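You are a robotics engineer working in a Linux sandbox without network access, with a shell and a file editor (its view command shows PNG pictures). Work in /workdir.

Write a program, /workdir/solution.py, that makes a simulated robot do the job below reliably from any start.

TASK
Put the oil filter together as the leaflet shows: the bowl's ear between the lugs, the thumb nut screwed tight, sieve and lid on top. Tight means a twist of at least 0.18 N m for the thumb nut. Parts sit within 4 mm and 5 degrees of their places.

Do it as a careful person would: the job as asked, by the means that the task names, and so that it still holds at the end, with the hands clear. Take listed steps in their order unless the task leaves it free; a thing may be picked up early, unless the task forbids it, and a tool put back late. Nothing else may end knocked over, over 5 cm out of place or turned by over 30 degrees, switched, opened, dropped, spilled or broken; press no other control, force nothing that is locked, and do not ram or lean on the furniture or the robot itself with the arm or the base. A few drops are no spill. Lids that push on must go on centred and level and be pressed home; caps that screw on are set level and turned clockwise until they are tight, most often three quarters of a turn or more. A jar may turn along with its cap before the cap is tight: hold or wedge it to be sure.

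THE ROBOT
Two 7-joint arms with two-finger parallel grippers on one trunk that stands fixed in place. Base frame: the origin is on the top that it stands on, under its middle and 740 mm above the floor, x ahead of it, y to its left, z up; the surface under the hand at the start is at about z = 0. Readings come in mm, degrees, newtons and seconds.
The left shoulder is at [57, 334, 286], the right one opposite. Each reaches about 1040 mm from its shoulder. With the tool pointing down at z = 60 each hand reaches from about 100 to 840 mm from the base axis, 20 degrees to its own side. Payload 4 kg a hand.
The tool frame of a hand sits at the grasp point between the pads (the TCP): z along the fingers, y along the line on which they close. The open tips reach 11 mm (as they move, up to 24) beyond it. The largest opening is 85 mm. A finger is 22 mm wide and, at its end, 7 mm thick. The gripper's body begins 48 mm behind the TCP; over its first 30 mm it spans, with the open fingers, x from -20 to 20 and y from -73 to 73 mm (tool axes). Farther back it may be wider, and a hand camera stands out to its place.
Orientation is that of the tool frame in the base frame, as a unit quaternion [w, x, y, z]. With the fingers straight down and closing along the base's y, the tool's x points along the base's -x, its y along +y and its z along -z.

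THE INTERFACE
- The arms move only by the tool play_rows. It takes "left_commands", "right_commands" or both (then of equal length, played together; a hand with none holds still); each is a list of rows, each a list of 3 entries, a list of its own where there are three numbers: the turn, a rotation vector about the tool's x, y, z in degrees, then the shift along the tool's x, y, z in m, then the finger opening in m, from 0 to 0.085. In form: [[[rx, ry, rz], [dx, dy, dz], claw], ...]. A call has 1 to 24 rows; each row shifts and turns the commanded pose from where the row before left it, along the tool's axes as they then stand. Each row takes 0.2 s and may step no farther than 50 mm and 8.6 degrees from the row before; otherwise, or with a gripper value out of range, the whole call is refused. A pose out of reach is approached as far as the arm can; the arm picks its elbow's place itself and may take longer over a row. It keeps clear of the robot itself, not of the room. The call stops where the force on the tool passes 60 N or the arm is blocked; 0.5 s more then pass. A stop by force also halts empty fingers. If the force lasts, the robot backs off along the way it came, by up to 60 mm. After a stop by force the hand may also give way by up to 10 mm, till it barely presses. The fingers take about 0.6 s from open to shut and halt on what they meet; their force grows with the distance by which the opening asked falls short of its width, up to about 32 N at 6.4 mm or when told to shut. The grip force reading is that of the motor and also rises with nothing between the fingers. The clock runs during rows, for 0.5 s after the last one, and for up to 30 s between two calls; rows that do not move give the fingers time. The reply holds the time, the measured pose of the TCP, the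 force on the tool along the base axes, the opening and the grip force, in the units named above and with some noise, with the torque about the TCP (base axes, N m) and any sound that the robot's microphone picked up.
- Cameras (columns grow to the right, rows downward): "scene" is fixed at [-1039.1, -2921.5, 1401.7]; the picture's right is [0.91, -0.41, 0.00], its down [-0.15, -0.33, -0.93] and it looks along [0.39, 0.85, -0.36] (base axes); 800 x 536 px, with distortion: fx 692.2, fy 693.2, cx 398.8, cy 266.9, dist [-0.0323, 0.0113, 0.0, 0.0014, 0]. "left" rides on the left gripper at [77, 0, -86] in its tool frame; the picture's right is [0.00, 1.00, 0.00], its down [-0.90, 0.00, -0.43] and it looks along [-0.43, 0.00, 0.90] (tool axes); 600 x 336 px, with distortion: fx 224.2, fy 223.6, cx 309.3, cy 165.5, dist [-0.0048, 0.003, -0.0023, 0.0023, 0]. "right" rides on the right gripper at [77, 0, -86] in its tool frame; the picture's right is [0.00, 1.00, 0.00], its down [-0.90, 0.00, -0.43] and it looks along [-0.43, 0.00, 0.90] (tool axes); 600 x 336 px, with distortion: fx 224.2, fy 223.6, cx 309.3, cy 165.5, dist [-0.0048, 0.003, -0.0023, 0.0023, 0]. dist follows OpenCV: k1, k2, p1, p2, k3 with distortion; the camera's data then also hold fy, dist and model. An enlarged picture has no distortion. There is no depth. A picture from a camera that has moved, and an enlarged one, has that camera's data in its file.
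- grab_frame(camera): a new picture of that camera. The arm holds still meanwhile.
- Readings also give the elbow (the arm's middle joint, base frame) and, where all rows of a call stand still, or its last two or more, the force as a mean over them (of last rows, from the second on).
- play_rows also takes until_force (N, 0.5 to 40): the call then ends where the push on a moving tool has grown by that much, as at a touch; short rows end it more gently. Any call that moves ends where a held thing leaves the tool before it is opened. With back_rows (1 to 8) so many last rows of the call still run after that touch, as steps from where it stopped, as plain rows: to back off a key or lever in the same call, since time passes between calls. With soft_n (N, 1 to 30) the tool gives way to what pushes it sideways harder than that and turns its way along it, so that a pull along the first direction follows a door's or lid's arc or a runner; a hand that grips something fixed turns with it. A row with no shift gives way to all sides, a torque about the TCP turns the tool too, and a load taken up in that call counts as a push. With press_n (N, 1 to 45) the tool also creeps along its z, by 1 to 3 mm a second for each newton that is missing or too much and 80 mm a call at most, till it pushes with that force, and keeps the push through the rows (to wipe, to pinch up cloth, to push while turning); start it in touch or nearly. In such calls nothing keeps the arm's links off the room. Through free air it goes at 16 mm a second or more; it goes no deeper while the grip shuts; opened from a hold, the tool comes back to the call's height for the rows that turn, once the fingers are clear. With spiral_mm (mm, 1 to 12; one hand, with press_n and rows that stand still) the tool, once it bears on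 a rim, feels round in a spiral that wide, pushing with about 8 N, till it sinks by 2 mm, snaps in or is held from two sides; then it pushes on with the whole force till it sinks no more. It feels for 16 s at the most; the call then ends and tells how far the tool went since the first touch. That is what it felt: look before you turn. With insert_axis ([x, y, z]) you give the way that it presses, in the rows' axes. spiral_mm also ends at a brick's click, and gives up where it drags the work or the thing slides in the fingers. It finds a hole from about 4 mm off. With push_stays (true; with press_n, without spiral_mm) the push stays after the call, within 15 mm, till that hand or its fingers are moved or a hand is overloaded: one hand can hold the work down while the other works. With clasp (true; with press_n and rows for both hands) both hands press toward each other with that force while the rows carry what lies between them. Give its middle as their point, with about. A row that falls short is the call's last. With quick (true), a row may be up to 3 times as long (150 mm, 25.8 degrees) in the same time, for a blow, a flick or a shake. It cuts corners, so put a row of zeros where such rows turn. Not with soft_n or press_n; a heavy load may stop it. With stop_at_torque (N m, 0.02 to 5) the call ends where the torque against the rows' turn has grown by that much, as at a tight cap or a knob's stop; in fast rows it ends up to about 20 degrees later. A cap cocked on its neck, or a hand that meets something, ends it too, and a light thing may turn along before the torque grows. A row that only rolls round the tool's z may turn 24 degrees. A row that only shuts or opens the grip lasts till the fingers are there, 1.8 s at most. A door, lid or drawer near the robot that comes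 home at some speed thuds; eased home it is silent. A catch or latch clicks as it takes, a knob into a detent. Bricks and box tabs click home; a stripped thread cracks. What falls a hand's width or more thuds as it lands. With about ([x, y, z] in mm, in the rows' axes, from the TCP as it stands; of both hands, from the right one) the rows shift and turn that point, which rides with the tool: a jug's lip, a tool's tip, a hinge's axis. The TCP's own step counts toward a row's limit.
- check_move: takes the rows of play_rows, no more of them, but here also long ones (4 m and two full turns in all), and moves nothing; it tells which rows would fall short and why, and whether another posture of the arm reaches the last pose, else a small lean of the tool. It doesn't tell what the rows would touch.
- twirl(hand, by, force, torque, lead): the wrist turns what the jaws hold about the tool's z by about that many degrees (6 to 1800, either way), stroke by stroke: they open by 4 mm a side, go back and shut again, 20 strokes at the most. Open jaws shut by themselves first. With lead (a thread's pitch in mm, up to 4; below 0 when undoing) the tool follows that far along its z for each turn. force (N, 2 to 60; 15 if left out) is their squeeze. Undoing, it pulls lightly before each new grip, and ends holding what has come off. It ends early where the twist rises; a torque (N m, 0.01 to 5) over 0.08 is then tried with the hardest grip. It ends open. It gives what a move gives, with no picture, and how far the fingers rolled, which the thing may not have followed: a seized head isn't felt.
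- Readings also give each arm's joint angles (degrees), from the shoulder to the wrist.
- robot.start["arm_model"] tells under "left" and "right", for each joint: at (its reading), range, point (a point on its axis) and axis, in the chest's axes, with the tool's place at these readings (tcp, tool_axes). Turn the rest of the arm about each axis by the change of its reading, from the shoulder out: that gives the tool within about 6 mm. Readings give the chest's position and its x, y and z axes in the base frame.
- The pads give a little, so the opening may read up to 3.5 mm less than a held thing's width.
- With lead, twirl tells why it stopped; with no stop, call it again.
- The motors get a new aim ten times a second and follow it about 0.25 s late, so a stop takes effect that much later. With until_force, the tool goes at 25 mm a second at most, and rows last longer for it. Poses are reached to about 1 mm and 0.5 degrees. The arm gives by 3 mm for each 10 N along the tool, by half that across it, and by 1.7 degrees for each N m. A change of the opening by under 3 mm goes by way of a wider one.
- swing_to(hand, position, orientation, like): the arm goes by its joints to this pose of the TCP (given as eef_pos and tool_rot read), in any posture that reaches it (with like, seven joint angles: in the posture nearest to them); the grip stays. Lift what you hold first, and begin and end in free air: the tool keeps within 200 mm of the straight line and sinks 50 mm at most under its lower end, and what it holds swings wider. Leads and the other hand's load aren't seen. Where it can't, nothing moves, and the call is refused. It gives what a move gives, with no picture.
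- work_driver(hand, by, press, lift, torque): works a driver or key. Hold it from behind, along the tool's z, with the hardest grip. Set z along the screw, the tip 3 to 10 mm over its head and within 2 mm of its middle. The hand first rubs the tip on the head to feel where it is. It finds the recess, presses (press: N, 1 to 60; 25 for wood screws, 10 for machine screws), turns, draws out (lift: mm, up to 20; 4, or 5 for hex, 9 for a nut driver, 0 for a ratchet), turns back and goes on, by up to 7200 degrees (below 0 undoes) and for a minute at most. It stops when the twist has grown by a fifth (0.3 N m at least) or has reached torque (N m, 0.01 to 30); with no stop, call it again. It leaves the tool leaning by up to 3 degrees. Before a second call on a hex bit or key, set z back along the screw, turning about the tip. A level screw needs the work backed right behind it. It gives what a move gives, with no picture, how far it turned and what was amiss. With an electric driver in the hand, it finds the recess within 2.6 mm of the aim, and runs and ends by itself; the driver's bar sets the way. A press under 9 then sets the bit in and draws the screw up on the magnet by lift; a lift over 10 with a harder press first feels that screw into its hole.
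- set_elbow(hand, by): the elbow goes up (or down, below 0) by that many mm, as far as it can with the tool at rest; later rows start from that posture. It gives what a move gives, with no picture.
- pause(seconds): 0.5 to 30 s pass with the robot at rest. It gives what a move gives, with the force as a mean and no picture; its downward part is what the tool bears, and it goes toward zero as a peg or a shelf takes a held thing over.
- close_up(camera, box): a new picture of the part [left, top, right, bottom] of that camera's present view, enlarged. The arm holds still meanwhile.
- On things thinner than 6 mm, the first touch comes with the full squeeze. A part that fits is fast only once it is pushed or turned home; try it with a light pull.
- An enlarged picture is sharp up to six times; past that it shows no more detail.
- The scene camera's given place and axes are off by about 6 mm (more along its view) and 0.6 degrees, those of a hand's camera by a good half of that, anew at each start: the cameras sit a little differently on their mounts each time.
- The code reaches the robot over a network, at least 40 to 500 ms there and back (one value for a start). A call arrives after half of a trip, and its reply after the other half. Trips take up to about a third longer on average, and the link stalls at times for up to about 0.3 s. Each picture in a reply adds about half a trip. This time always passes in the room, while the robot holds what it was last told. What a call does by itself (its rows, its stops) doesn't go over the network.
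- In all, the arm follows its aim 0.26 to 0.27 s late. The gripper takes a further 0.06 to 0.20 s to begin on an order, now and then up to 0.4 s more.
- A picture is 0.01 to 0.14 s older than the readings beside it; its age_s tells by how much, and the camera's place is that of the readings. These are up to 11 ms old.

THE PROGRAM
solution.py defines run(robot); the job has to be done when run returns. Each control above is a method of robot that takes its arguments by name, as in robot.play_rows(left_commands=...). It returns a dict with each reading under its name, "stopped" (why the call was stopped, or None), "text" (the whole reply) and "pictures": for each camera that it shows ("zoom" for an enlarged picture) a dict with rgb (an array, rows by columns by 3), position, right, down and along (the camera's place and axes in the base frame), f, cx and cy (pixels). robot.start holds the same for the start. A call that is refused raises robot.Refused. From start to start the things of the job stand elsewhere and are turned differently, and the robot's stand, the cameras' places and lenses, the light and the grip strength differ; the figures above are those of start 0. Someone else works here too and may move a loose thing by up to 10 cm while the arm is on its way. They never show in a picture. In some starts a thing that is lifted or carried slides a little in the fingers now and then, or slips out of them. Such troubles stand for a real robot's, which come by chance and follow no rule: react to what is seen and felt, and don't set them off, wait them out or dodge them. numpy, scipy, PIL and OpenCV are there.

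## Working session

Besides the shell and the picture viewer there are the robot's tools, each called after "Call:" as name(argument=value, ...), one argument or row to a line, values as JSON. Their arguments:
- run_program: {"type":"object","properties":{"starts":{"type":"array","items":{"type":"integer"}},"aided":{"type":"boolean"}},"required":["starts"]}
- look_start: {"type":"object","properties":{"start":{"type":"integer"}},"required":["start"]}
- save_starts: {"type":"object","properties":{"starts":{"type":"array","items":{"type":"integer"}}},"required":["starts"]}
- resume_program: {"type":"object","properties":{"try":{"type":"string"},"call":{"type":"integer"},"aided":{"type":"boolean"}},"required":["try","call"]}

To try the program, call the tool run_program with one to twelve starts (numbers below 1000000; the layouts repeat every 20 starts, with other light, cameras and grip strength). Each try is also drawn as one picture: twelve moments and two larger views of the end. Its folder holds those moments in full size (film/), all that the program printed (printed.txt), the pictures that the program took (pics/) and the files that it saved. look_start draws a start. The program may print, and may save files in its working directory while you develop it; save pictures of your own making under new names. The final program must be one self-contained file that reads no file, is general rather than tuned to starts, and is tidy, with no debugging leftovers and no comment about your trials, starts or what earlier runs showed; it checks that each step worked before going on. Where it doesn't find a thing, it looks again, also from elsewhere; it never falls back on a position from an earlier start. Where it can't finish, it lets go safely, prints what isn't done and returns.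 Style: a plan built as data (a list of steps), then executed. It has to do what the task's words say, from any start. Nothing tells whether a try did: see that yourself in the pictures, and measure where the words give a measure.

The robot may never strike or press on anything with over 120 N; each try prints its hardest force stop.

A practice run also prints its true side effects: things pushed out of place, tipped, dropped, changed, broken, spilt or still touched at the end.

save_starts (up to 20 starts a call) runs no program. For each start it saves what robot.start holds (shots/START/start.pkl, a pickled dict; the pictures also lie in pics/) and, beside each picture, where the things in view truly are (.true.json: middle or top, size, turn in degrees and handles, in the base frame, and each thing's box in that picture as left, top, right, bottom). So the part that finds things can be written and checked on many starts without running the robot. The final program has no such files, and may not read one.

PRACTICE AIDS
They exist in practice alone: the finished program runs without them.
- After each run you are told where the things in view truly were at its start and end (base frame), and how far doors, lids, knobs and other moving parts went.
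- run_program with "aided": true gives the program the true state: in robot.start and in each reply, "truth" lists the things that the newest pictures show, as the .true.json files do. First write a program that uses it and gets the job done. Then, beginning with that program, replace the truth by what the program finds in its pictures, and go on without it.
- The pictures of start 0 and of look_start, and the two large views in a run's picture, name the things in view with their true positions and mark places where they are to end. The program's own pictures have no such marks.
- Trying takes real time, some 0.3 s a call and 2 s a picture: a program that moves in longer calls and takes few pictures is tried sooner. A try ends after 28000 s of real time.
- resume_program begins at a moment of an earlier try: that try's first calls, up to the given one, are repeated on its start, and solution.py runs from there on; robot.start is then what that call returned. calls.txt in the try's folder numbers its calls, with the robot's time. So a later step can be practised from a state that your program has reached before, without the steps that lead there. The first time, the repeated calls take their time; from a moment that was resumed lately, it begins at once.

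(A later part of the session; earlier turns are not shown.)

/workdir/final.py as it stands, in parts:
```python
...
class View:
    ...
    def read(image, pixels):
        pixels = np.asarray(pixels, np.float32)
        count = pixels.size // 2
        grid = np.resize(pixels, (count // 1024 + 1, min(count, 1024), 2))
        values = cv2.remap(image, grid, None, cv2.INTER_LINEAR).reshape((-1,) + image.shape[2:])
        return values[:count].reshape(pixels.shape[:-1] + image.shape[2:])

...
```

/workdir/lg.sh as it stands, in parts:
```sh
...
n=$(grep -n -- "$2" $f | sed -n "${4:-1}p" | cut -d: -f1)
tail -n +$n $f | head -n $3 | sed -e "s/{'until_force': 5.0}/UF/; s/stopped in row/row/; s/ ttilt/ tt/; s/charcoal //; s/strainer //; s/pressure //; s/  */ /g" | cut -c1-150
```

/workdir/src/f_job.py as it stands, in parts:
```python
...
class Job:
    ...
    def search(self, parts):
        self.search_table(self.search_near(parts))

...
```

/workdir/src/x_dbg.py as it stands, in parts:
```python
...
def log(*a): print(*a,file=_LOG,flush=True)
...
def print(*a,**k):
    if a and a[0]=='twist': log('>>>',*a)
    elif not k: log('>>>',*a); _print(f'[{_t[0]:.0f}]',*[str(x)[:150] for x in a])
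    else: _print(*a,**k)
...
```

Call:
run_program(
  starts=[122,124,130,59,70,106,132,133,134,135,136,137],
  aided=true,
)

```text
start 122: the program ran to its end; ended at 1300 s after 436 calls; force stops 0; side effects: none; picture: runs/025_start122/film.png
truly, at the start (base frame, mm): oil pot middle [252.0, 265.0, 56.0], turned -169.0 degrees; strainer bowl middle [272.0, 524.0, 49.0], turned 26.0 degrees; felt disc middle [193.0, 8.0, 10.0], turned 47.0 degrees; charcoal cartridge middle [256.0, -150.0, 19.0], turned 116.0 degrees; pressure plate middle [602.0, -122.0, 7.0], turned -154.0 degrees; crumb sieve middle [425.0, 501.0, 21.0], turned -96.0 degrees; oil pot lid middle [345.0, 24.0, 27.0], turned -90.0 degrees; thumb nut middle [501.0, -22.0, 17.0], turned 152.0 degrees; beige prep board middle [365.0, -31.0, 7.0], turned -90.0 degrees; oil filter leaflet middle [630.0, 234.0, 133.0], turned -90.0 degrees; grey prep board middle [338.0, 510.0, 4.0], turned -96.0 degrees
truly, at the end (base frame, mm): oil pot middle [252.0, 266.0, 56.0], turned -169.0 degrees; strainer bowl middle [250.0, 266.0, 85.0], turned -170.0 degrees; felt disc middle [264.0, 268.0, 52.0], turned -41.0 degrees; crumb sieve middle [264.0, 268.0, 127.0], turned -116.0 degrees; oil pot lid middle [265.0, 268.0, 152.0], turned -64.0 degrees; grey prep board middle [338.0, 510.0, 4.0], turned -96.0 degrees
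[227] set the bowl in the pot, its ear between the lugs: the strainer bowl has left the fingers
[525] put the felt disc on the stud: the left hand was held up: it fell short
[818] start the thumb nut on the stud: the thumb nut has left the fingers
[1136] The nut was tightened to 0.38 N m.
[1300] The oil filter is put together.

start 124: the program ran to its end; ended at 735 s after 303 calls; force stops 0; side effects: none; picture: runs/025_start124/film.png
truly, at the start (base frame, mm): oil pot middle [332.0, 263.0, 56.0], turned -173.0 degrees; strainer bowl middle [289.0, 539.0, 49.0], turned 26.0 degrees; felt disc middle [228.0, 97.0, 12.0], turned -88.0 degrees; charcoal cartridge middle [270.0, -246.0, 11.0], turned 84.0 degrees; pressure plate middle [485.0, -185.0, 11.0], turned 24.0 degrees; crumb sieve middle [442.0, 515.0, 21.0], turned -96.0 degrees; oil pot lid middle [345.0, 24.0, 27.0], turned -90.0 degrees; thumb nut middle [490.0, -51.0, 17.0], turned 33.0 degrees; oil filter leaflet middle [630.0, 234.0, 133.0], turned -90.0 degrees; beige prep board middle [365.0, -31.0, 7.0], turned -90.0 degrees; grey prep board middle [354.0, 524.0, 4.0], turned -96.0 degrees
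truly, at the end (base frame, mm): oil pot middle [332.0, 264.0, 56.0], turned -174.0 degrees; strainer bowl middle [330.0, 263.0, 85.0], turned -175.0 degrees; felt disc middle [344.0, 263.0, 52.0], turned -52.0 degrees; charcoal cartridge middle [344.0, 265.0, 67.0], turned 48.0 degrees; crumb sieve middle [343.0, 263.0, 127.0], turned -135.0 degrees; oil pot lid middle [344.0, 263.0, 152.0], turned -54.0 degrees; thumb nut middle [343.0, 264.0, 100.0], turned 161.0 degrees; grey prep board middle [354.0, 524.0, 4.0], turned -96.0 degrees
[612] The nut was tightened to 0.33 N m.
[734] The oil filter is put together.

start 130: the program ran to its end; ended at 870 s after 347 calls; force stops 0; side effects: none; picture: runs/025_start130/film.png
truly, at the start (base frame, mm): oil pot middle [301.0, 238.0, 56.0], turned 116.0 degrees; strainer bowl middle [299.0, 530.0, 49.0], turned -89.0 degrees; felt disc middle [66.0, -108.0, 4.0], turned 98.0 degrees; charcoal cartridge middle [640.0, -174.0, 11.0], turned -117.0 degrees; pressure plate middle [229.0, 58.0, 15.0], turned -175.0 degrees; crumb sieve middle [445.0, 521.0, 21.0], turned -92.0 degrees; oil pot lid middle [345.0, 24.0, 27.0], turned -90.0 degrees; thumb nut middle [496.0, -52.0, 17.0], turned 88.0 degrees; oil filter leaflet middle [630.0, 234.0, 133.0], turned -90.0 degrees; grey prep board middle [357.0, 524.0, 4.0], turned -92.0 degrees; beige prep board middle [365.0, -31.0, 7.0], turned -90.0 degrees
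truly, at the end (base frame, mm): oil pot middle [301.0, 239.0, 56.0], turned 116.0 degrees; strainer bowl middle [301.0, 241.0, 85.0], turned 116.0 degrees; crumb sieve middle [307.0, 229.0, 127.0], turned -140.0 degrees; oil pot lid middle [308.0, 229.0, 152.0], turned -81.0 degrees; grey prep board middle [357.0, 524.0, 4.0], turned -92.0 degrees
[422] start the thumb nut on the stud: the fingers missed the thumb nut
[712] The nut was tightened to 0.34 N m.
[806] put the lid on: the oil pot lid has left the fingers
[870] The oil filter is put together.

start 59: the program ran to its end; ended at 869 s after 340 calls; force stops 0; side effects: none; picture: runs/025_start59/film.png
truly, at the start (base frame, mm): oil pot middle [164.0, 141.0, 56.0], turned 164.0 degrees; strainer bowl middle [294.0, 378.0, 49.0], turned 30.0 degrees; felt disc middle [74.0, -204.0, 4.0], turned 6.0 degrees; charcoal cartridge middle [431.0, -269.0, 17.0], turned -126.0 degrees; pressure plate middle [457.0, -27.0, 15.0], turned -70.0 degrees; crumb sieve middle [448.0, 365.0, 21.0], turned -92.0 degrees; oil pot lid middle [345.0, -76.0, 27.0], turned -90.0 degrees; thumb nut middle [497.0, -211.0, 17.0], turned -90.0 degrees; beige prep board middle [365.0, -131.0, 7.0], turned -90.0 degrees; oil filter leaflet middle [630.0, 134.0, 133.0], turned -90.0 degrees; grey prep board middle [361.0, 368.0, 4.0], turned -92.0 degrees
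truly, at the end (base frame, mm): oil pot middle [164.0, 141.0, 56.0], turned 164.0 degrees; strainer bowl middle [161.0, 141.0, 85.0], turned 162.0 degrees; crumb sieve middle [174.0, 138.0, 127.0], turned -169.0 degrees; oil pot lid middle [174.0, 139.0, 152.0], turned -62.0 degrees
[182] set the bowl in the pot, its ear between the lugs: the strainer bowl has left the fingers
[728] The nut was tightened to 0.37 N m.
[869] The oil filter is put together.

start 70: the program ran to its end; ended at 863 s after 349 calls; force stops 0; side effects: none; picture: runs/025_start70/film.png
truly, at the start (base frame, mm): oil pot middle [301.0, 238.0, 56.0], turned 116.0 degrees; strainer bowl middle [299.0, 530.0, 49.0], turned -89.0 degrees; felt disc middle [66.0, -108.0, 4.0], turned 98.0 degrees; charcoal cartridge middle [640.0, -174.0, 11.0], turned -117.0 degrees; pressure plate middle [229.0, 58.0, 15.0], turned -175.0 degrees; crumb sieve middle [445.0, 521.0, 21.0], turned -92.0 degrees; oil pot lid middle [345.0, 24.0, 27.0], turned -90.0 degrees; thumb nut middle [496.0, -52.0, 17.0], turned 88.0 degrees; oil filter leaflet middle [630.0, 234.0, 133.0], turned -90.0 degrees; grey prep board middle [357.0, 524.0, 4.0], turned -92.0 degrees; beige prep board middle [365.0, -31.0, 7.0], turned -90.0 degrees
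truly, at the end (base frame, mm): oil pot middle [301.0, 238.0, 56.0], turned 116.0 degrees; strainer bowl middle [300.0, 239.0, 85.0], turned 115.0 degrees; pressure plate middle [305.0, 226.0, 84.0], turned -135.0 degrees; crumb sieve middle [306.0, 227.0, 127.0], turned -136.0 degrees; oil pot lid middle [307.0, 228.0, 152.0], turned -64.0 degrees; grey prep board middle [357.0, 524.0, 4.0], turned -92.0 degrees
[176] set the bowl in the pot, its ear between the lugs: the fingers missed the strainer bowl
[353] put the cartridge on the stud: the charcoal cartridge has left the fingers
[741] The nut was tightened to 0.35 N m.
[863] The oil filter is put together.

start 106: the program ran to its end; ended at 923 s after 366 calls; force stops 0; side effects: none; picture: runs/025_start106/film.png
truly, at the start (base frame, mm): oil pot middle [256.0, 260.0, 56.0], turned 178.0 degrees; strainer bowl middle [278.0, 533.0, 49.0], turned 28.0 degrees; felt disc middle [469.0, -231.0, 4.0], turned 46.0 degrees; charcoal cartridge middle [124.0, 1.0, 11.0], turned -18.0 degrees; pressure plate middle [371.0, -171.0, 12.0], turned -140.0 degrees; crumb sieve middle [431.0, 515.0, 21.0], turned -94.0 degrees; oil pot lid middle [326.0, 22.0, 27.0], turned -62.0 degrees; thumb nut middle [501.0, -48.0, 17.0], turned 26.0 degrees; oil filter leaflet middle [630.0, 234.0, 133.0], turned -90.0 degrees; beige prep board middle [365.0, -31.0, 7.0], turned -90.0 degrees; grey prep board middle [344.0, 522.0, 4.0], turned -94.0 degrees
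truly, at the end (base frame, mm): oil pot middle [256.0, 261.0, 56.0], turned 178.0 degrees; strainer bowl middle [254.0, 262.0, 85.0], turned 178.0 degrees; crumb sieve middle [268.0, 262.0, 127.0], turned -112.0 degrees; oil pot lid middle [268.0, 263.0, 152.0], turned -48.0 degrees; grey prep board middle [344.0, 522.0, 4.0], turned -94.0 degrees
[322] put the cartridge on the stud: the charcoal cartridge has left the fingers
[726] The nut was tightened to 0.38 N m.
[827] put the lid on: the oil pot lid has left the fingers
[854] put the lid on: the oil pot lid has left the fingers
[923] The oil filter is put together.

start 132: the program ran to its end; ended at 720 s after 307 calls; force stops 0; side effects: none; picture: runs/025_start132/film.png
truly, at the start (base frame, mm): oil pot middle [312.0, 161.0, 56.0], turned -16.0 degrees; strainer bowl middle [296.0, 433.0, 49.0], turned 32.0 degrees; felt disc middle [360.0, -264.0, 11.0], turned -170.0 degrees; charcoal cartridge middle [109.0, -63.0, 11.0], turned -153.0 degrees; pressure plate middle [505.0, -310.0, 7.0], turned -147.0 degrees; crumb sieve middle [451.0, 426.0, 21.0], turned -90.0 degrees; oil pot lid middle [331.0, -75.0, 27.0], turned 36.0 degrees; thumb nut middle [515.0, -196.0, 17.0], turned -14.0 degrees; oil filter leaflet middle [630.0, 134.0, 133.0], turned -90.0 degrees; beige prep board middle [365.0, -131.0, 7.0], turned -90.0 degrees
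truly, at the end (base frame, mm): oil pot middle [312.0, 162.0, 56.0], turned -16.0 degrees; strainer bowl middle [315.0, 162.0, 85.0], turned -17.0 degrees; charcoal cartridge middle [302.0, 164.0, 67.0], turned -170.0 degrees; crumb sieve middle [302.0, 167.0, 127.0], turned -138.0 degrees; oil pot lid middle [301.0, 167.0, 152.0], turned 63.0 degrees; thumb nut middle [302.0, 166.0, 100.0], turned -159.0 degrees; grey prep board middle [363.0, 426.0, 4.0], turned -90.0 degrees
[590] The nut was tightened to 0.31 N m.
[720] The oil filter is put together.

start 133: the program ran to its end; ended at 831 s after 343 calls; force stops 0; side effects: none; picture: runs/025_start133/film.png
truly, at the start (base frame, mm): oil pot middle [365.0, 184.0, 56.0], turned -90.0 degrees; strainer bowl middle [247.0, 439.0, 49.0], turned -163.0 degrees; felt disc middle [416.0, -275.0, 4.0], turned -163.0 degrees; charcoal cartridge middle [462.0, -103.0, 19.0], turned 178.0 degrees; pressure plate middle [499.0, -252.0, 7.0], turned 177.0 degrees; crumb sieve middle [436.0, 452.0, 21.0], turned -96.0 degrees; oil pot lid middle [345.0, -26.0, 27.0], turned -90.0 degrees; thumb nut middle [497.0, -161.0, 17.0], turned -90.0 degrees; oil filter leaflet middle [630.0, 184.0, 133.0], turned -90.0 degrees; beige prep board middle [365.0, -81.0, 7.0], turned -90.0 degrees
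truly, at the end (base frame, mm): oil pot middle [365.0, 184.0, 56.0], turned -90.0 degrees; strainer bowl middle [365.0, 182.0, 85.0], turned -91.0 degrees; crumb sieve middle [365.0, 195.0, 127.0], turned -134.0 degrees; oil pot lid middle [365.0, 195.0, 152.0], turned -68.0 degrees; grey prep board middle [348.0, 461.0, 4.0], turned -96.0 degrees
[300] put the cartridge on the stud: the charcoal cartridge has left the fingers
[675] The nut was tightened to 0.34 N m.
[766] put the lid on: the oil pot lid has left the fingers
[831] The oil filter is put together.

start 134: the program ran to its end; ended at 741 s after 308 calls; force stops 0; side effects: none; picture: runs/025_start134/film.png
truly, at the start (base frame, mm): oil pot middle [316.0, 182.0, 56.0], turned -150.0 degrees; strainer bowl middle [285.0, 457.0, 49.0], turned 36.0 degrees; felt disc middle [312.0, -168.0, 12.0], turned 120.0 degrees; charcoal cartridge middle [123.0, -36.0, 11.0], turned 163.0 degrees; pressure plate middle [535.0, -187.0, 12.0], turned 165.0 degrees; crumb sieve middle [440.0, 462.0, 21.0], turned -86.0 degrees; oil pot lid middle [345.0, -26.0, 27.0], turned -90.0 degrees; thumb nut middle [480.0, -94.0, 17.0], turned 111.0 degrees; oil filter leaflet middle [635.0, 243.0, 133.0], turned -90.0 degrees; beige prep board middle [365.0, -81.0, 7.0], turned -90.0 degrees; grey prep board middle [352.0, 455.0, 4.0], turned -86.0 degrees
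truly, at the end (base frame, mm): oil pot middle [316.0, 182.0, 56.0], turned -151.0 degrees; strainer bowl middle [315.0, 180.0, 85.0], turned -152.0 degrees; felt disc middle [327.0, 188.0, 52.0], turned 149.0 degrees; pressure plate middle [327.0, 187.0, 84.0], turned -159.0 degrees; crumb sieve middle [328.0, 188.0, 127.0], turned -131.0 degrees; oil pot lid middle [328.0, 189.0, 152.0], turned -60.0 degrees; thumb nut middle [327.0, 187.0, 100.0], turned -93.0 degrees; grey prep board middle [352.0, 455.0, 4.0], turned -86.0 degrees
[615] The nut was tightened to 0.34 N m.
[741] The oil filter is put together.

start 135: the program ran to its end; ended at 724 s after 307 calls; force stops 0; side effects: none; picture: runs/025_start135/film.png
truly, at the start (base frame, mm): oil pot middle [339.0, 228.0, 56.0], turned 23.0 degrees; strainer bowl middle [289.0, 515.0, 49.0], turned 30.0 degrees; charcoal cartridge middle [213.0, 41.0, 19.0], turned 19.0 degrees; pressure plate middle [367.0, -241.0, 7.0], turned 85.0 degrees; crumb sieve middle [444.0, 502.0, 21.0], turned -92.0 degrees; oil pot lid middle [345.0, 24.0, 27.0], turned -90.0 degrees; thumb nut middle [497.0, -111.0, 17.0], turned -90.0 degrees; oil filter leaflet middle [630.0, 234.0, 133.0], turned -90.0 degrees; beige prep board middle [365.0, -31.0, 7.0], turned -90.0 degrees; grey prep board middle [356.0, 506.0, 4.0], turned -92.0 degrees
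truly, at the end (base frame, mm): oil pot middle [339.0, 228.0, 56.0], turned 23.0 degrees; strainer bowl middle [340.0, 230.0, 85.0], turned 22.0 degrees; felt disc middle [328.0, 224.0, 52.0], turned 177.0 degrees; charcoal cartridge middle [327.0, 224.0, 67.0], turned 52.0 degrees; pressure plate middle [327.0, 225.0, 84.0], turned 135.0 degrees; crumb sieve middle [328.0, 226.0, 127.0], turned -147.0 degrees; oil pot lid middle [328.0, 226.0, 152.0], turned -69.0 degrees; thumb nut middle [328.0, 225.0, 100.0], turned 91.0 degrees; grey prep board middle [356.0, 506.0, 4.0], turned -92.0 degrees
[607] The nut was tightened to 0.31 N m.
[724] The oil filter is put together.

start 136: the program ran to its end; ended at 787 s after 315 calls; force stops 0; side effects: none; picture: runs/025_start136/film.png
truly, at the start (base frame, mm): oil pot middle [373.0, 241.0, 56.0], turned -175.0 degrees; strainer bowl middle [275.0, 517.0, 49.0], turned 22.0 degrees; felt disc middle [377.0, -176.0, 9.0], turned -106.0 degrees; charcoal cartridge middle [168.0, 216.0, 11.0], turned -2.0 degrees; pressure plate middle [113.0, 2.0, 7.0], turned -165.0 degrees; crumb sieve middle [426.0, 483.0, 21.0], turned -100.0 degrees; oil pot lid middle [345.0, 24.0, 27.0], turned -90.0 degrees; thumb nut middle [497.0, -111.0, 17.0], turned -90.0 degrees; oil filter leaflet middle [630.0, 234.0, 133.0], turned -90.0 degrees; beige prep board middle [365.0, -31.0, 7.0], turned -90.0 degrees; grey prep board middle [340.0, 498.0, 4.0], turned -100.0 degrees
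truly, at the end (base frame, mm): oil pot middle [373.0, 242.0, 56.0], turned -175.0 degrees; strainer bowl middle [372.0, 241.0, 85.0], turned -176.0 degrees; felt disc middle [386.0, 240.0, 52.0], turned -73.0 degrees; charcoal cartridge middle [386.0, 241.0, 67.0], turned -24.0 degrees; pressure plate middle [385.0, 241.0, 84.0], turned 117.0 degrees; crumb sieve middle [386.0, 241.0, 127.0], turned -138.0 degrees; oil pot lid middle [386.0, 242.0, 152.0], turned -54.0 degrees; thumb nut middle [385.0, 241.0, 100.0], turned 81.0 degrees; grey prep board middle [340.0, 498.0, 4.0], turned -100.0 degrees
[667] The nut was tightened to 0.37 N m.
[786] The oil filter is put together.

start 137: the program ran to its end; ended at 793 s after 325 calls; force stops 0; side effects: none; picture: runs/025_start137/film.png
truly, at the start (base frame, mm): oil pot middle [364.0, 254.0, 56.0], turned -160.0 degrees; strainer bowl middle [274.0, 500.0, 49.0], turned 36.0 degrees; felt disc middle [214.0, -207.0, 4.0], turned 107.0 degrees; charcoal cartridge middle [459.0, 83.0, 19.0], turned 43.0 degrees; pressure plate middle [597.0, -96.0, 7.0], turned -157.0 degrees; crumb sieve middle [429.0, 505.0, 21.0], turned -86.0 degrees; oil pot lid middle [333.0, 11.0, 27.0], turned -91.0 degrees; thumb nut middle [479.0, -47.0, 17.0], turned -144.0 degrees; oil filter leaflet middle [630.0, 234.0, 133.0], turned -90.0 degrees; beige prep board middle [352.0, -44.0, 7.0], turned -91.0 degrees; grey prep board middle [341.0, 498.0, 4.0], turned -86.0 degrees
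truly, at the end (base frame, mm): oil pot middle [364.0, 255.0, 56.0], turned -160.0 degrees; strainer bowl middle [363.0, 254.0, 85.0], turned -161.0 degrees; charcoal cartridge middle [376.0, 257.0, 67.0], turned 59.0 degrees; pressure plate middle [376.0, 258.0, 84.0], turned -108.0 degrees; crumb sieve middle [377.0, 257.0, 127.0], turned -127.0 degrees; oil pot lid middle [376.0, 256.0, 152.0], turned -57.0 degrees; thumb nut middle [376.0, 258.0, 100.0], turned 15.0 degrees; grey prep board middle [341.0, 498.0, 4.0], turned -86.0 degrees
[330] put the pressure plate on the stud: the fingers missed the pressure plate
[672] The nut was tightened to 0.38 N m.
[793] The oil filter is put together.
```

```bash
cd /workdir; for s in 122:'held up' 130:'missed the thumb' 70:'missed the strainer' 137:'missed the pressure'; do r=025_start${s%%:*}; echo "=== $r"; f=runs/$r/log.txt; n=$(grep -n "${s#*:}" $f | head -1 | cut -d: -f1); sed -n "$((n-14)),$((n+8))p" $f | grep -v "miss \|close_up" | sed -e "s/{'until_force': 5.0}/UF/; s/  */ /g" | cut -c1-190; done
```

```text
=== 025_start122
 #170 l play 7 t=510.2 [260.2 261.2 150.9] roll -125 lean 11.9 w 54.8 F [-0.1 0.1 -0.2] T [ 0. 0.01 -0.05] J [ 55 0 20 143 20 36 92] dE 5 
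 #171 l play 5 UF t=512.4 [259.4 262. 132. ] roll -125 lean 12.3 w 54.8 F [-0.5 0.1 0.1] T [-0.02 0.03 -0.03] J [ 27 4 -10 145 26 31 84] dE 11 
 fit strainer bowl [263.63 266.85 43.16] tilt 0.6 spin 6.47 sup 0.62 seen 0.61 err [ 0.6 0.6 -0.8] ttilt 0 tyaw -169.0
 fit strainer bowl [264.16 267.44 43.03] tilt 0.0 spin 6.47 sup 0.56 seen 0.62 err [ 0.9 0.9 -1. ] ttilt 0 tyaw -169.0
 spin strainer bowl -169.58 sup 0.56 seen 1.00
 fit felt disc [263.82 266.28 110.02] tilt 0.6 spin -143.49 sup 0.95 seen 0.78 err [ 0.8 0.3 -1. ] ttilt 0 tyaw -70.0
 #174 l play 21 t=523.7 [261.9 262.9 131.5] roll -136 lean 12.1 w 54.8 F [ 1.3 0.5 -0.2] T [ 0.01 -0.02 -0.03] J [-33 25 -87 145 54 48 59] dE 172 
 text ['left hand out of reach, approached as far as the arm can: row 2 (row 2: joint 4 at its end (1 is at the shoulder); short by 2.0 mm and 6.0 degrees)', "left joints allow a turn about 
 #175 l play 20 t=524.9 [262.6 262.1 132.6] roll -139 lean 12.2 w 54.8 F [-0.3 1.2 0.1] T [ 0.05 0.01 -0.01] J [-34 24 -87 145 54 47 62] dE 168 
 text ['left hand out of reach, approached as far as the arm can: row 1 (row 1: joint 4 at its end (1 is at the shoulder); short by 2.0 mm and 5.0 degrees)', "left joints allow a turn about 
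>>> put the felt disc on the stud: the left hand was held up: it fell short
let_go
set_down
 #176 l set_ 0 {'hand': 'left', 'by': 300} t=527.1 [262.8 261.9 132.6] roll -139 lean 12.2 w 54.8 F [ 0.6 -0.1 -0.5] T [ 0. 0.02 -0.01] J [-30 13 -74 145 44 36 78] dE 85 
 text ['left hand out of reach, approached as far as the arm can: row 1']
 #177 l play 24 t=533.6 [266.5 497.8 152. ] roll -65 lean 9.3 w 54.8 F [-0.2 0.9 -0.3] T [-0.01 -0.03 -0.01] J [-65 17 -42 126 24 50 33] dE 70 
 #178 l play 5 t=535.6 [262.1 517.7 45.8] roll -60 lean 10.1 w 54.8 F [-0.6 -0.3 0.5] T [ 0.05 -0.02 0.02] J [-53 33 -25 131 41 32 10] dE 80 
 #179 l play 9 UF t=538.0 [263. 518.2 30.9] roll -60 lean 10.2 w 54.8 F [ 0.2 -0.8 0.8] T [-0.03 0.03 0.02] J [-51 35 -22 132 44 30 8] dE 75 STOP stopped in row 7 (left hand): the force on t
=== 025_start130
 fit thumb nut [495.33 -52.97 8.17] tilt 3.8 spin -17.22 sup 0.83 seen 1.00 err [-0.1 -0.8 0.2] ttilt 0 tyaw 88.0
plan_grasp thumb nut 
 -> left [497.07 -52.47 35.6 ] roll 56 lean 4 1.0s
 #171 l play 13 t=412.0 [496.3 -53. 94.3] roll 56 lean 4.0 w 85.2 F [-0.7 -1.1 0.5] T [0. 0.01 0.02] J [ 53 51 27 71 -26 66 -37] dE 69 
 fit thumb nut [495.96 -52.85 7.32] tilt 1.8 spin -17.05 sup 0.84 seen 1.00 err [ 0.2 -0.8 -0.7] ttilt 0 tyaw 88.0
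 fit thumb nut [496.2 -52.81 7.17] tilt 0.0 spin -17.05 sup 0.86 seen 1.00 err [ 0.2 -0.8 -0.8] ttilt 0 tyaw 88.0
 #173 l play 1 t=416.4 [496.9 -52.8 94. ] roll 56 lean 3.9 w 43.5 F [-0.1 0. 0.6] T [-0.03 -0.01 0.03] J [ 53 51 27 72 -26 66 -37] dE 72 
 #174 l play 2 t=417.4 [495.6 -52.7 58.5] roll 56 lean 0.2 w 43.5 F [ 0. -0.6 -1.2] T [ 0.02 -0.04 -0.02] J [ 56 53 29 76 -27 58 -37] dE 82 
 #175 l play 12 UF t=420.5 [496.3 -52.7 34.4] roll 57 lean 0.3 w 43.5 F [ 0.2 -0.1 -1.2] T [ 0. -0.02 -0.02] J [ 56 55 28 77 -28 56 -37] dE 83 
 #176 l play 1 t=422.4 [496.4 -52.8 34.6] roll 57 lean 0.3 w 0.1 F [-0.5 0.4 0.2] T [ 0.03 -0.02 0.01] J [ 56 55 28 77 -28 56 -37] dE 83 
>>> start the thumb nut on the stud: the fingers missed the thumb nut
let_go
 #177 l play 1 t=423.4 [496.5 -52.7 34.6] roll 57 lean 0.3 w 8.1 F [ 0.3 -0.2 1.1] T [-0.01 0. 0.02] J [ 56 55 28 77 -28 55 -37] dE 83 
 #178 l play 8 t=425.7 [495.6 -52.5 155.6] roll 57 lean 0.3 w 8.1 F [-0.5 -0.3 0.5] T [ 0.01 -0.01 -0.03] J [ 56 46 30 71 -23 70 -41] dE 74 
recover thumb nut
 #179 l play 1 t=427.3 [495.6 -52.6 154.9] roll 57 lean 0.3 w 85.3 F [ 0.3 0.5 -0.6] T [-0.01 0. 0.04] J [ 56 46 30 70 -23 70 -41] dE 74 
 #180 l play 20 t=432.0 [505.1 -5. 284.4] roll -65 lean 15.0 w 85.3 F [-0.1 0.3 0.3] T [-0.04 0. 0. ] J [ 29 31 1 70 -15 74 76] dE 3 
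=== 025_start70
 #65 l set_ 0 {'hand': 'left', 'by': 300} t=161.8 [254.2 521.6 261.3] roll -17 lean 14.7 w 85.6 F [ 0.2 -0.7 0.3] T [ 0.06 -0.01 0.02] J [-14 -14 30 128 4 50 14] dE 69 
 text ['left hand out of reach, approached as far as the arm can: row 1']
 #66 l play 18 t=166.2 [240.3 528.9 158.9] roll -123 lean 0.3 w 85.6 F [0.4 0.1 0.4] T [-0.02 0.02 0.01] J [ -7 9 47 131 -10 42 136] dE 43 
 fit strainer bowl [299.14 544. 7.17] tilt 0.3 spin -89.97 sup 0.87 seen 0.91 err [ 0.3 0.7 -0.8] ttilt 0 tyaw -89.0
 fit strainer bowl [299.04 544.34 7.08] tilt 0.0 spin -89.97 sup 0.86 seen 0.91 err [ 0.3 0.8 -0.9] ttilt 0 tyaw -89.0
 spin strainer bowl -88.85 sup 0.93 seen 1.00
 #68 l play 1 t=170.7 [240.6 529.2 159.4] roll -123 lean 0.2 w 15.2 F [ 0.1 -0.2 -0.3] T [ 0. -0.04 0.01] J [ -7 9 47 131 -10 42 136] dE 41 
 #69 l play 2 t=171.8 [240.7 528.3 122.7] roll -123 lean 0.3 w 15.2 F [ 0.2 -0.1 0.1] T [ 0. -0.02 -0.03] J [-13 15 43 135 -18 35 144] dE 61 
 #70 l play 14 UF t=175.4 [241.3 528.6 95.3] roll -122 lean 0.5 w 15.2 F [ 0.1 -0.3 0. ] T [0.04 0. 0.01] J [-18 20 37 136 -25 30 151] dE 68 
 #71 l play 1 t=176.5 [241.4 528.6 95.3] roll -122 lean 0.5 w 0.2 F [0.4 0.8 0.4] T [-0.01 0.01 -0.05] J [-17 20 39 136 -26 30 152] dE 70 
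>>> set the bowl in the pot, its ear between the lugs: the fingers missed the strainer bowl
let_go
 #72 l play 1 t=177.8 [241.6 528.3 95.2] roll -122 lean 0.5 w 8.0 F [-0.6 0.8 0.3] T [ 0. -0.02 -0.03] J [-17 20 39 136 -26 30 152] dE 70 
 #73 l play 4 t=179.3 [241.4 528.2 154.2] roll -122 lean 0.4 w 8.0 F [-0.2 -0.1 -0.4] T [0. 0. 0.03] J [ -8 10 46 132 -11 42 137] dE 45 
recover strainer bowl
 #74 l play 1 t=180.9 [241.4 528. 153.7] roll -122 lean 0.5 w 85.1 F [-0.4 -0.2 1. ] T [ 0.01 -0.02 0.02] J [ -8 10 46 132 -11 42 137] dE 45 
 #75 l play 12 t=184.1 [251.7 559.8 284.3] roll -68 lean 15.2 w 85.1 F [-0.2 -1.6 -0.1] T [ 0. -0.01 0.02] J [-12 -4 52 116 -13 65 87] dE 24 
=== 025_start137
 fit pressure plate [596.93 -95.99 -0.56] tilt 0.0 spin 0.59 sup 0.97 seen 1.00 err [-0.1 0. -1.1] ttilt 0 tyaw -157.0
plan_grasp pressure plate 
 -> left [596.93 -95.99 27.14] roll -7 lean 0 2.9s
 #140 l play 10 t=321.6 [598.6 -97.6 86.5] roll -7 lean 0.1 w 85.4 F [0.9 0.3 0. ] T [-0.01 0.04 -0.01] J [38 65 -2 38 2 77 6] dE 6 
 fit pressure plate [ 598.36 -101.43 0.16] tilt 0.3 spin 23.02 sup 0.97 seen 1.00 err [-1.7 5.5 -0.3] ttilt 0 tyaw -157.0
 fit pressure plate [ 598.33 -101.44 0.12] tilt 0.0 spin 23.08 sup 0.96 seen 1.00 err [-1.7 5.6 -0.4] ttilt 0 tyaw -157.0
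 #142 l play 1 t=325.4 [598.8 -97. 86.1] roll -7 lean 0.1 w 31.5 F [-0.1 -0.8 0.3] T [ 0.01 -0.01 -0.02] J [38 65 -2 38 2 77 6] dE 6 
 #143 l play 2 t=326.4 [ 597.2 -100.8 46.5] roll -6 lean 0.1 w 31.5 F [ 0.5 -0.1 0.6] T [-0.01 -0.01 -0.01] J [38 67 -2 40 2 73 6] dE 8 
 #144 l play 10 UF t=329.1 [599.4 -99.8 25.3] roll -6 lean 0.1 w 31.5 F [-0.1 -0.1 0. ] T [ 0.06 0. -0.03] J [38 69 -2 40 2 71 6] dE 11 
 #145 l play 1 t=330.4 [599.4 -99.8 25.4] roll -6 lean 0.1 w 0.0 F [0.3 0.1 0.6] T [0.02 0.03 0.03] J [38 69 -2 40 2 71 6] dE 11 
>>> put the pressure plate on the stud: the fingers missed the pressure plate
let_go
 #146 l play 1 t=331.4 [599.3 -99.8 25.4] roll -6 lean 0.1 w 7.9 F [ 0.4 0. -0.4] T [ 0. -0.03 0.03] J [38 69 -2 40 2 71 6] dE 11 
 #147 l play 9 t=334.1 [ 597.4 -101.4 155.4] roll -6 lean 0.1 w 7.9 F [0.2 0.6 0.4] T [ 0.01 -0.01 -0.03] J [38 63 -2 29 2 88 6] dE 9 
recover pressure plate
 #148 l play 1 t=335.8 [ 597.8 -101.4 154.9] roll -6 lean 0.1 w 84.4 F [-0.3 -0.1 0.1] T [0.04 0.03 0.01] J [38 63 -2 29 2 88 6] dE 9 
 #149 l play 12 t=338.9 [607. -53.7 277. ] roll -63 lean 14.9 w 84.4 F [ 0.7 -0.5 0.2] T [-0.05 0. 0.01] J [ 24 51 -17 35 0 88 65] dE 35 
```

View /workdir/runs/025_start122/film.png

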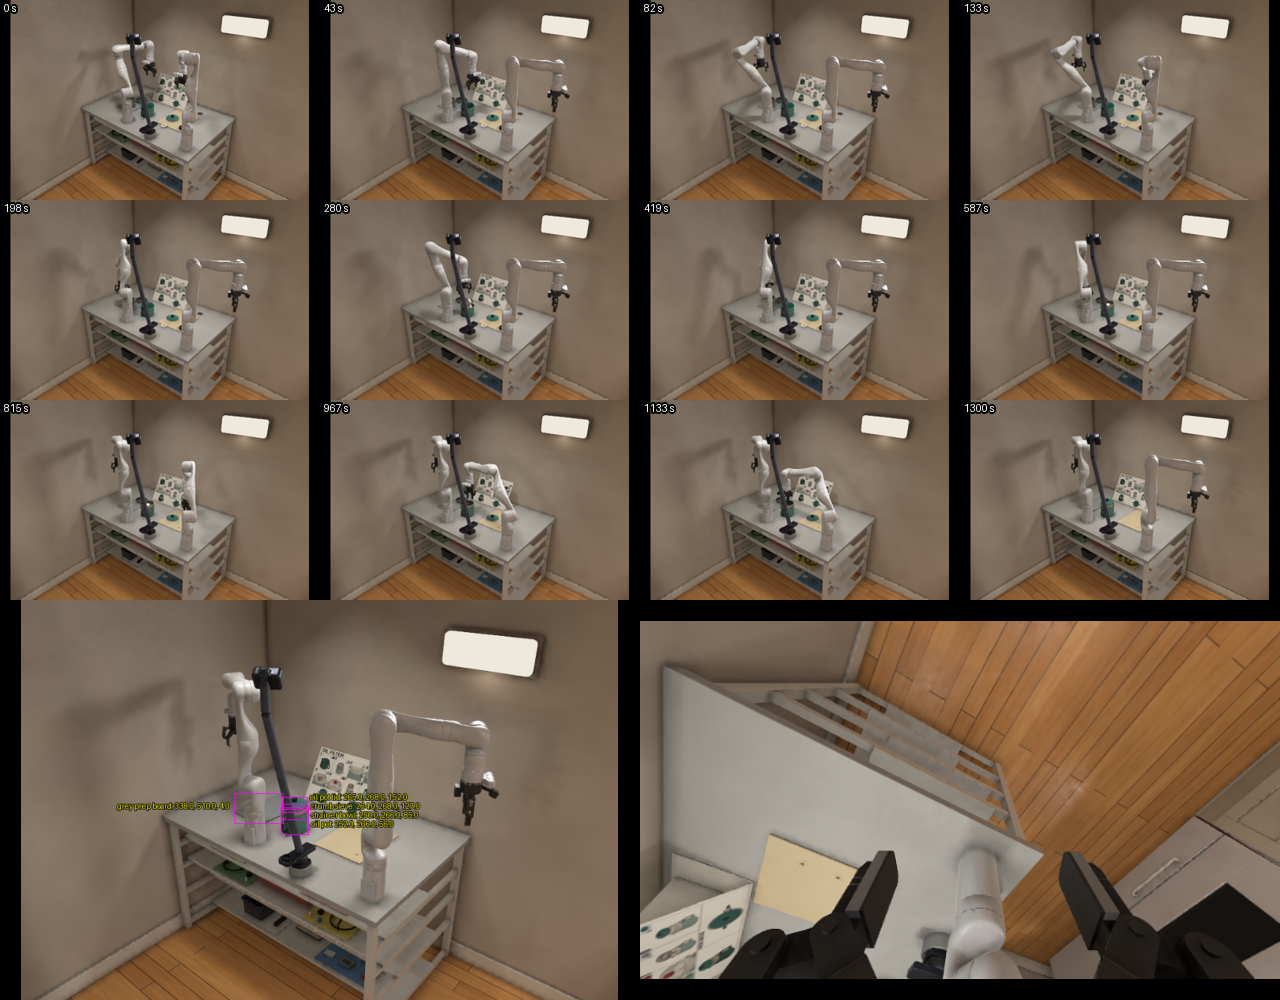

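```bash
cd /workdir && cat > t_spin.py <<'E'
import glob,re,collections
st=collections.defaultdict(list)
for f in sorted(glob.glob('runs/02[0-9]_*/log.txt')):
    ty=None; ctx=''; top=''
    for l in open(f):
        if not l.startswith((' ','>')): ctx=l.strip(); top=ctx if ctx.split()[0] in('pick','place','search','recover') else top
        m=re.search(r'fit (oil pot|strainer bowl) \[\s*(\S+)\s+(\S+)\s+(\S+)\s*\].*tyaw (\S+)',l)
        if m: ty=float(m[5]); z=float(m[4].strip(']'))
        elif ' fit ' in l: ty=None
        m=re.search(r'spin (oil pot|strainer bowl) (\S+) sup (\S+) seen (\S+)',l)
        if m and ty is not None:
            e=(float(m[2])-ty+180)%360-180; ok=float(m[3])>0.4 and float(m[4])>0.5
            st[m[1],z>30].append((e,ok))
            if ok and abs(e)>6: print(f[5:18],m[1],round(z),ctx,round(e),m[3],m[4])
for k,v in st.items(): print(k,len(v),sum(o for e,o in v),sum(o and abs(e)>6 for e,o in v))
E
python3 t_spin.py | tail -50
```

```text
020_start57/l oil pot 0  -18 0.62 0.66
021_start69/l strainer bowl 44 study strainer bowl 178 0.43 1.00
021_start70/l strainer bowl 43 study strainer bowl 173 0.41 1.00
023_start109/ strainer bowl 44 study strainer bowl 177 0.42 1.00
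024_start124/ strainer bowl 44 sight_base charcoal cartridge -176 0.43 0.95
025_start122/ strainer bowl 43 sight_base felt disc 175 0.43 1.00
025_start133/ strainer bowl 44 sight_base crumb sieve 8 0.52 0.94
('oil pot', False) 178 130 1
('strainer bowl', False) 265 238 0
('strainer bowl', True) 879 596 6
```

```bash
cd /workdir && cat > t_spin2.py <<'E'
import glob,re,collections
for f in sorted(glob.glob('runs/02[0-9]_*/log.txt')):
    ty=None; ctx='-'; out=[]; last=None
    txt=open(f).read(); m=re.search(r'fit oil pot.*tyaw (\S+)',txt)
    if not m: continue
    ty=float(m[1])
    for l in txt.split('\n'):
        if l and not l.startswith((' ','>')): ctx=l.strip()
        m=re.search(r'spin (oil pot) (\S+) sup (\S+) seen (\S+)',l)
        if m:
            e=(float(m[2])-ty+180)%360-180; ok=float(m[3])>0.4 and float(m[4])>0.5
            out.append(f'{ctx[:3]} {e:.1f}{"" if ok else "X"}({m[3][1:]},{m[4][1:]})')
    print(f[5:17],' '.join(out[:6]))
E
python3 t_spin2.py | cut -c1-170
```

```text
020_start52/ - -51.4(.47,.00) - -51.4(.93,.00) sig -50.9(.48,.00)
020_start53/ - 0.2(.89,.00) - -0.1(.95,.00) sig 0.2(.79,.00) sig 0.1(.57,.00) sig 0.2(.80,.00)
020_start54/ - 74.0X(.19,.00) - -60.4(.94,.00) sig -60.6X(.40,.00)
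020_start55/ - 113.5(.43,.00) - 113.4(.84,.00) sig 113.6(.47,.00)
020_start56/ - -84.9(.50,.00) - -84.6(.93,.00) sig -84.9(.41,.00)
020_start57/ - -87.2(.62,.66) - -69.0(.91,.00) sig -69.0X(.33,.00)
020_start67/ - -72.9(.43,.93) - -72.5(.93,.00) sig -73.0(.44,.00)
020_start71/ - 100.2X(.23,.00) - -92.4(.94,.00) sig -93.1(.65,.95)
021_start58/ - -45.6X(.13,.51) - -2.7(.93,.00) sig -3.1(.43,.00)
021_start59/ - -106.4(.43,.00) - -105.8(.95,.00) sig -109.4(.54,.82) sig -179.3X(.24,.00)
021_start60/ - 125.8X(.34,.00) - -100.9(.93,.00) sig -101.1X(.39,.00)
021_start61/ - 92.7X(.40,.00) - 92.5(.82,.00) sig 92.8(.42,.00)
021_start62/ - -80.4(.47,.00) - -79.3(.93,.00) sig 91.5X(.05,.00)
021_start63/ - -41.9(.54,.86) - -41.4(.80,.00) sig -41.8X(.39,.00) sig -41.7(.41,.00) sig -41.7X(.40,.00)
021_start64/ - -106.5X(.73,.24) - -83.4(.92,.00) sig -83.6X(.34,.00)
021_start65/ - -12.8(.57,.00) - -13.1(.93,.00) sig -13.3X(.30,.00)
021_start66/ - -119.9(.57,.00) - -119.7(.93,.00) sig 68.1X(.09,.00)
021_start68/ - 140.1X(.30,.00) - 86.5(.82,.00) sig 86.7(.45,.75)
021_start69/ - -5.0(.58,.00) - -5.4(.94,.00) sig -5.4(.62,.00)
021_start70/ - -153.7(.71,.00) - -153.6(.89,.00) sig -153.6(.59,.96)
023_start101 - 90.5(.44,.00) - 92.5(.85,.00) sig 92.7(.47,.00)
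023_start102 - -80.4(.42,.00) - -79.2(.92,.00) sig 91.8X(.06,.00)
023_start103 - -41.5X(.72,.47) - -41.5(.93,.00) sig -41.6(.44,.00)
023_start104 - -108.7X(.67,.24) - -83.4(.94,.00) sig -83.7X(.39,.00)
023_start105 - -13.0(.63,.97) - -13.2(.89,.00) sig -13.5X(.30,.00)
023_start106 - -119.9(.52,.00) - -119.7(.94,.00) sig -119.7(.69,.00)
023_start107 - -72.8(.60,.61) - -72.7(.92,.00) sig -73.1X(.38,.00)
023_start108 - 138.4X(.38,.00) - 86.4(.86,.00) sig 86.5(.45,.84)
023_start109 - -5.0(.61,.00) - -5.5(.95,.00) sig -5.4(.80,.00)
023_start111 - 102.3X(.20,.00) - -92.6(.91,.00) sig -92.3X(.26,.00)
023_start112 - -51.3(.46,.00) - -51.5(.94,.00) sig -51.1(.49,.00)
023_start70/ - -153.6(.68,.00) - -153.6(.87,.00) sig -153.6(.65,.96) sig -153.6(.58,.96)
024_start120 - 95.3X(.19,.00) - -100.9(.94,.00) sig -101.1X(.40,.00)
024_start121 - 92.7(.47,.00) - 92.5(.81,.00) sig 92.8(.44,.00)
024_start122 - 111.7X(.14,.00) - -79.4(.88,.00)
024_start123 - -41.9(.56,.78) - -41.5(.92,.00) sig -41.7(.42,.00) sig -41.8(.45,.00) sig -41.8(.45,.00)
024_start124 - 95.5X(.15,.00) - -83.4(.91,.00) sig -83.7X(.34,.00)
024_start125 - -13.0(.63,.91) - -13.2(.91,.00) sig -13.1X(.36,.00)
024_start126 - -120.3(.53,.00) - -119.7(.94,.00) sig -119.7(.51,.86) sig -119.7(.45,.88) sig -119.7(.70,.97)
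024_start127 - -72.7(.50,.86) - -72.5(.89,.00) sig -73.3(.62,.00)
024_start128 - 86.3(.41,.00) - 86.5(.85,.00) sig 86.4(.46,.82)
024_start129 - -4.8(.55,.00) - -5.5(.95,.00) sig -5.4(.75,.00)
024_start130 - -153.8(.63,.00) - -153.6(.84,.00) sig -153.4X(.38,.00)
024_start131 - 103.5X(.19,.00) - -92.4(.92,.00) sig -92.5X(.28,.00)
025_start106 - -119.7(.55,.00) - -119.7(.92,.00) sig -119.6(.85,.00)
025_start122 - 111.9X(.17,.00) - -79.3(.88,.00) sig 91.9X(.09,.00) sig 123.2X(.07,.00)
025_start124 - 113.1X(.17,.00) - -83.5(.93,.00) sig -83.7X(.39,.00)
025_start130 - -153.4(.61,.00) - -153.6(.87,.00) sig -153.6(.76,.00)
025_start132 - -51.5(.45,.00) - -51.5(.91,.00) sig -52.0X(.35,.00)
025_start133 - -0.1(.78,.00) - 0.0(.95,.00) sig 0.1(.81,.00)
025_start134 - 127.1X(.15,.00) - -60.5(.94,.00) sig -60.7X(.40,.00)
025_start135 - 113.5(.52,.00) - 113.4(.80,.00) sig 113.5X(.34,.00)
025_start136 - -86.5(.50,.00) - -84.7(.93,.00) sig -85.0(.44,.00)
025_start137 - -69.1(.81,.57) - -68.9(.93,.00) sig -69.1X(.36,.00)
025_start59/ - -106.5X(.40,.00) - -105.7(.90,.00) sig -105.6X(.31,.00)
025_start70/ - -153.6(.71,.00) - -153.7(.88,.00) sig -153.7X(.75,.24)
```

```bash
cd /workdir && cat > t_spin3.py <<'E'
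import glob,re,collections,numpy as np
st=collections.defaultdict(list)
for f in sorted(glob.glob('runs/02[0-9]_*/log.txt')):
    ty=None; ctx='-'; top='-'
    for l in open(f):
        if not l.startswith((' ','>')):
            ctx=l.split()[0]
            if ctx in('pick','place','search','recover','sits'): top=l.strip()
        m=re.search(r'fit (strainer bowl) \[\s*(\S+)\s+(\S+)\s+(\S+)\s*\].*tyaw (\S+)',l)
        if m: ty=float(m[5]); z=float(m[4].strip(']'))
        elif ' fit ' in l: ty=None
        m=re.search(r'spin (strainer bowl) (\S+) sup (\S+) seen (\S+)',l)
        if m and ty is not None and 'bowl' in top:
            st[top,ctx].append(((float(m[2])-ty+180)%360-180,float(m[3]),float(m[4])))
for k,v in st.items():
    v=np.array(v); print(k,len(v),'sup',np.percentile(v[:,1],[0,10,25,50,75]).round(2),'seen',np.percentile(v[:,2],[0,10,50]).round(2))
    for lo,hi in((0,.4),(.4,.6),(.6,1.1)):
        s=v[(v[:,1]>=lo)&(v[:,1]<hi)&(v[:,2]>.5)]
        if len(s): print('     ',lo,len(s),np.percentile(abs(s[:,0]),[50,90,100]).round(1), np.median(s[:,0]).round(1))
E
python3 t_spin3.py | cut -c1-170
```

```text
('pick strainer bowl', 'study') 58 sup [0.43 0.54 0.6  0.69 0.77] seen [1. 1. 1.]
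      0.4 13 [0.3 0.5 0.7] -0.3
      0.6 45 [0.3 1.  1.1] -0.2
('pick strainer bowl', 'plan_grasp') 112 sup [0.   0.44 0.5  0.61 0.72] seen [0. 1. 1.]
      0 3 [0.3 0.6 0.7] 0.3
      0.4 46 [  0.5   1.5 145.2] -0.4
      0.6 61 [0.3 1.3 1.8] -0.2
('place strainer bowl', 'sight_base') 68 sup [0.   0.49 0.55 0.68 0.75] seen [0. 1. 1.]
      0 1 [0.8 0.8 0.8] 0.8
      0.4 19 [0.5 0.9 1.1] -0.3
      0.6 46 [0.4 1.6 2.1] 0.1
('place strainer bowl', 'line_up') 76 sup [0.   0.48 0.56 0.66 0.73] seen [0. 1. 1.]
      0 2 [0.  0.1 0.1] -0.0
      0.4 20 [0.5 1.4 1.7] 0.2
      0.6 52 [0.5 1.6 2.1] -0.0
('sits strainer bowl', 'study') 55 sup [0.43 0.52 0.59 0.65 0.72] seen [1. 1. 1.]
      0.4 15 [0.3 0.6 0.9] -0.1
      0.6 40 [0.4 0.9 1.1] 0.1
('recover strainer bowl', 'set_down') 1 sup [0.73 0.73 0.73 0.73 0.73] seen [1. 1. 1.]
      0.6 1 [0. 0. 0.] -0.0
('recover strainer bowl', 'recover') 2 sup [0.8  0.82 0.84 0.88 0.93] seen [1. 1. 1.]
      0.6 2 [0.6 0.6 0.6] 0.6
```

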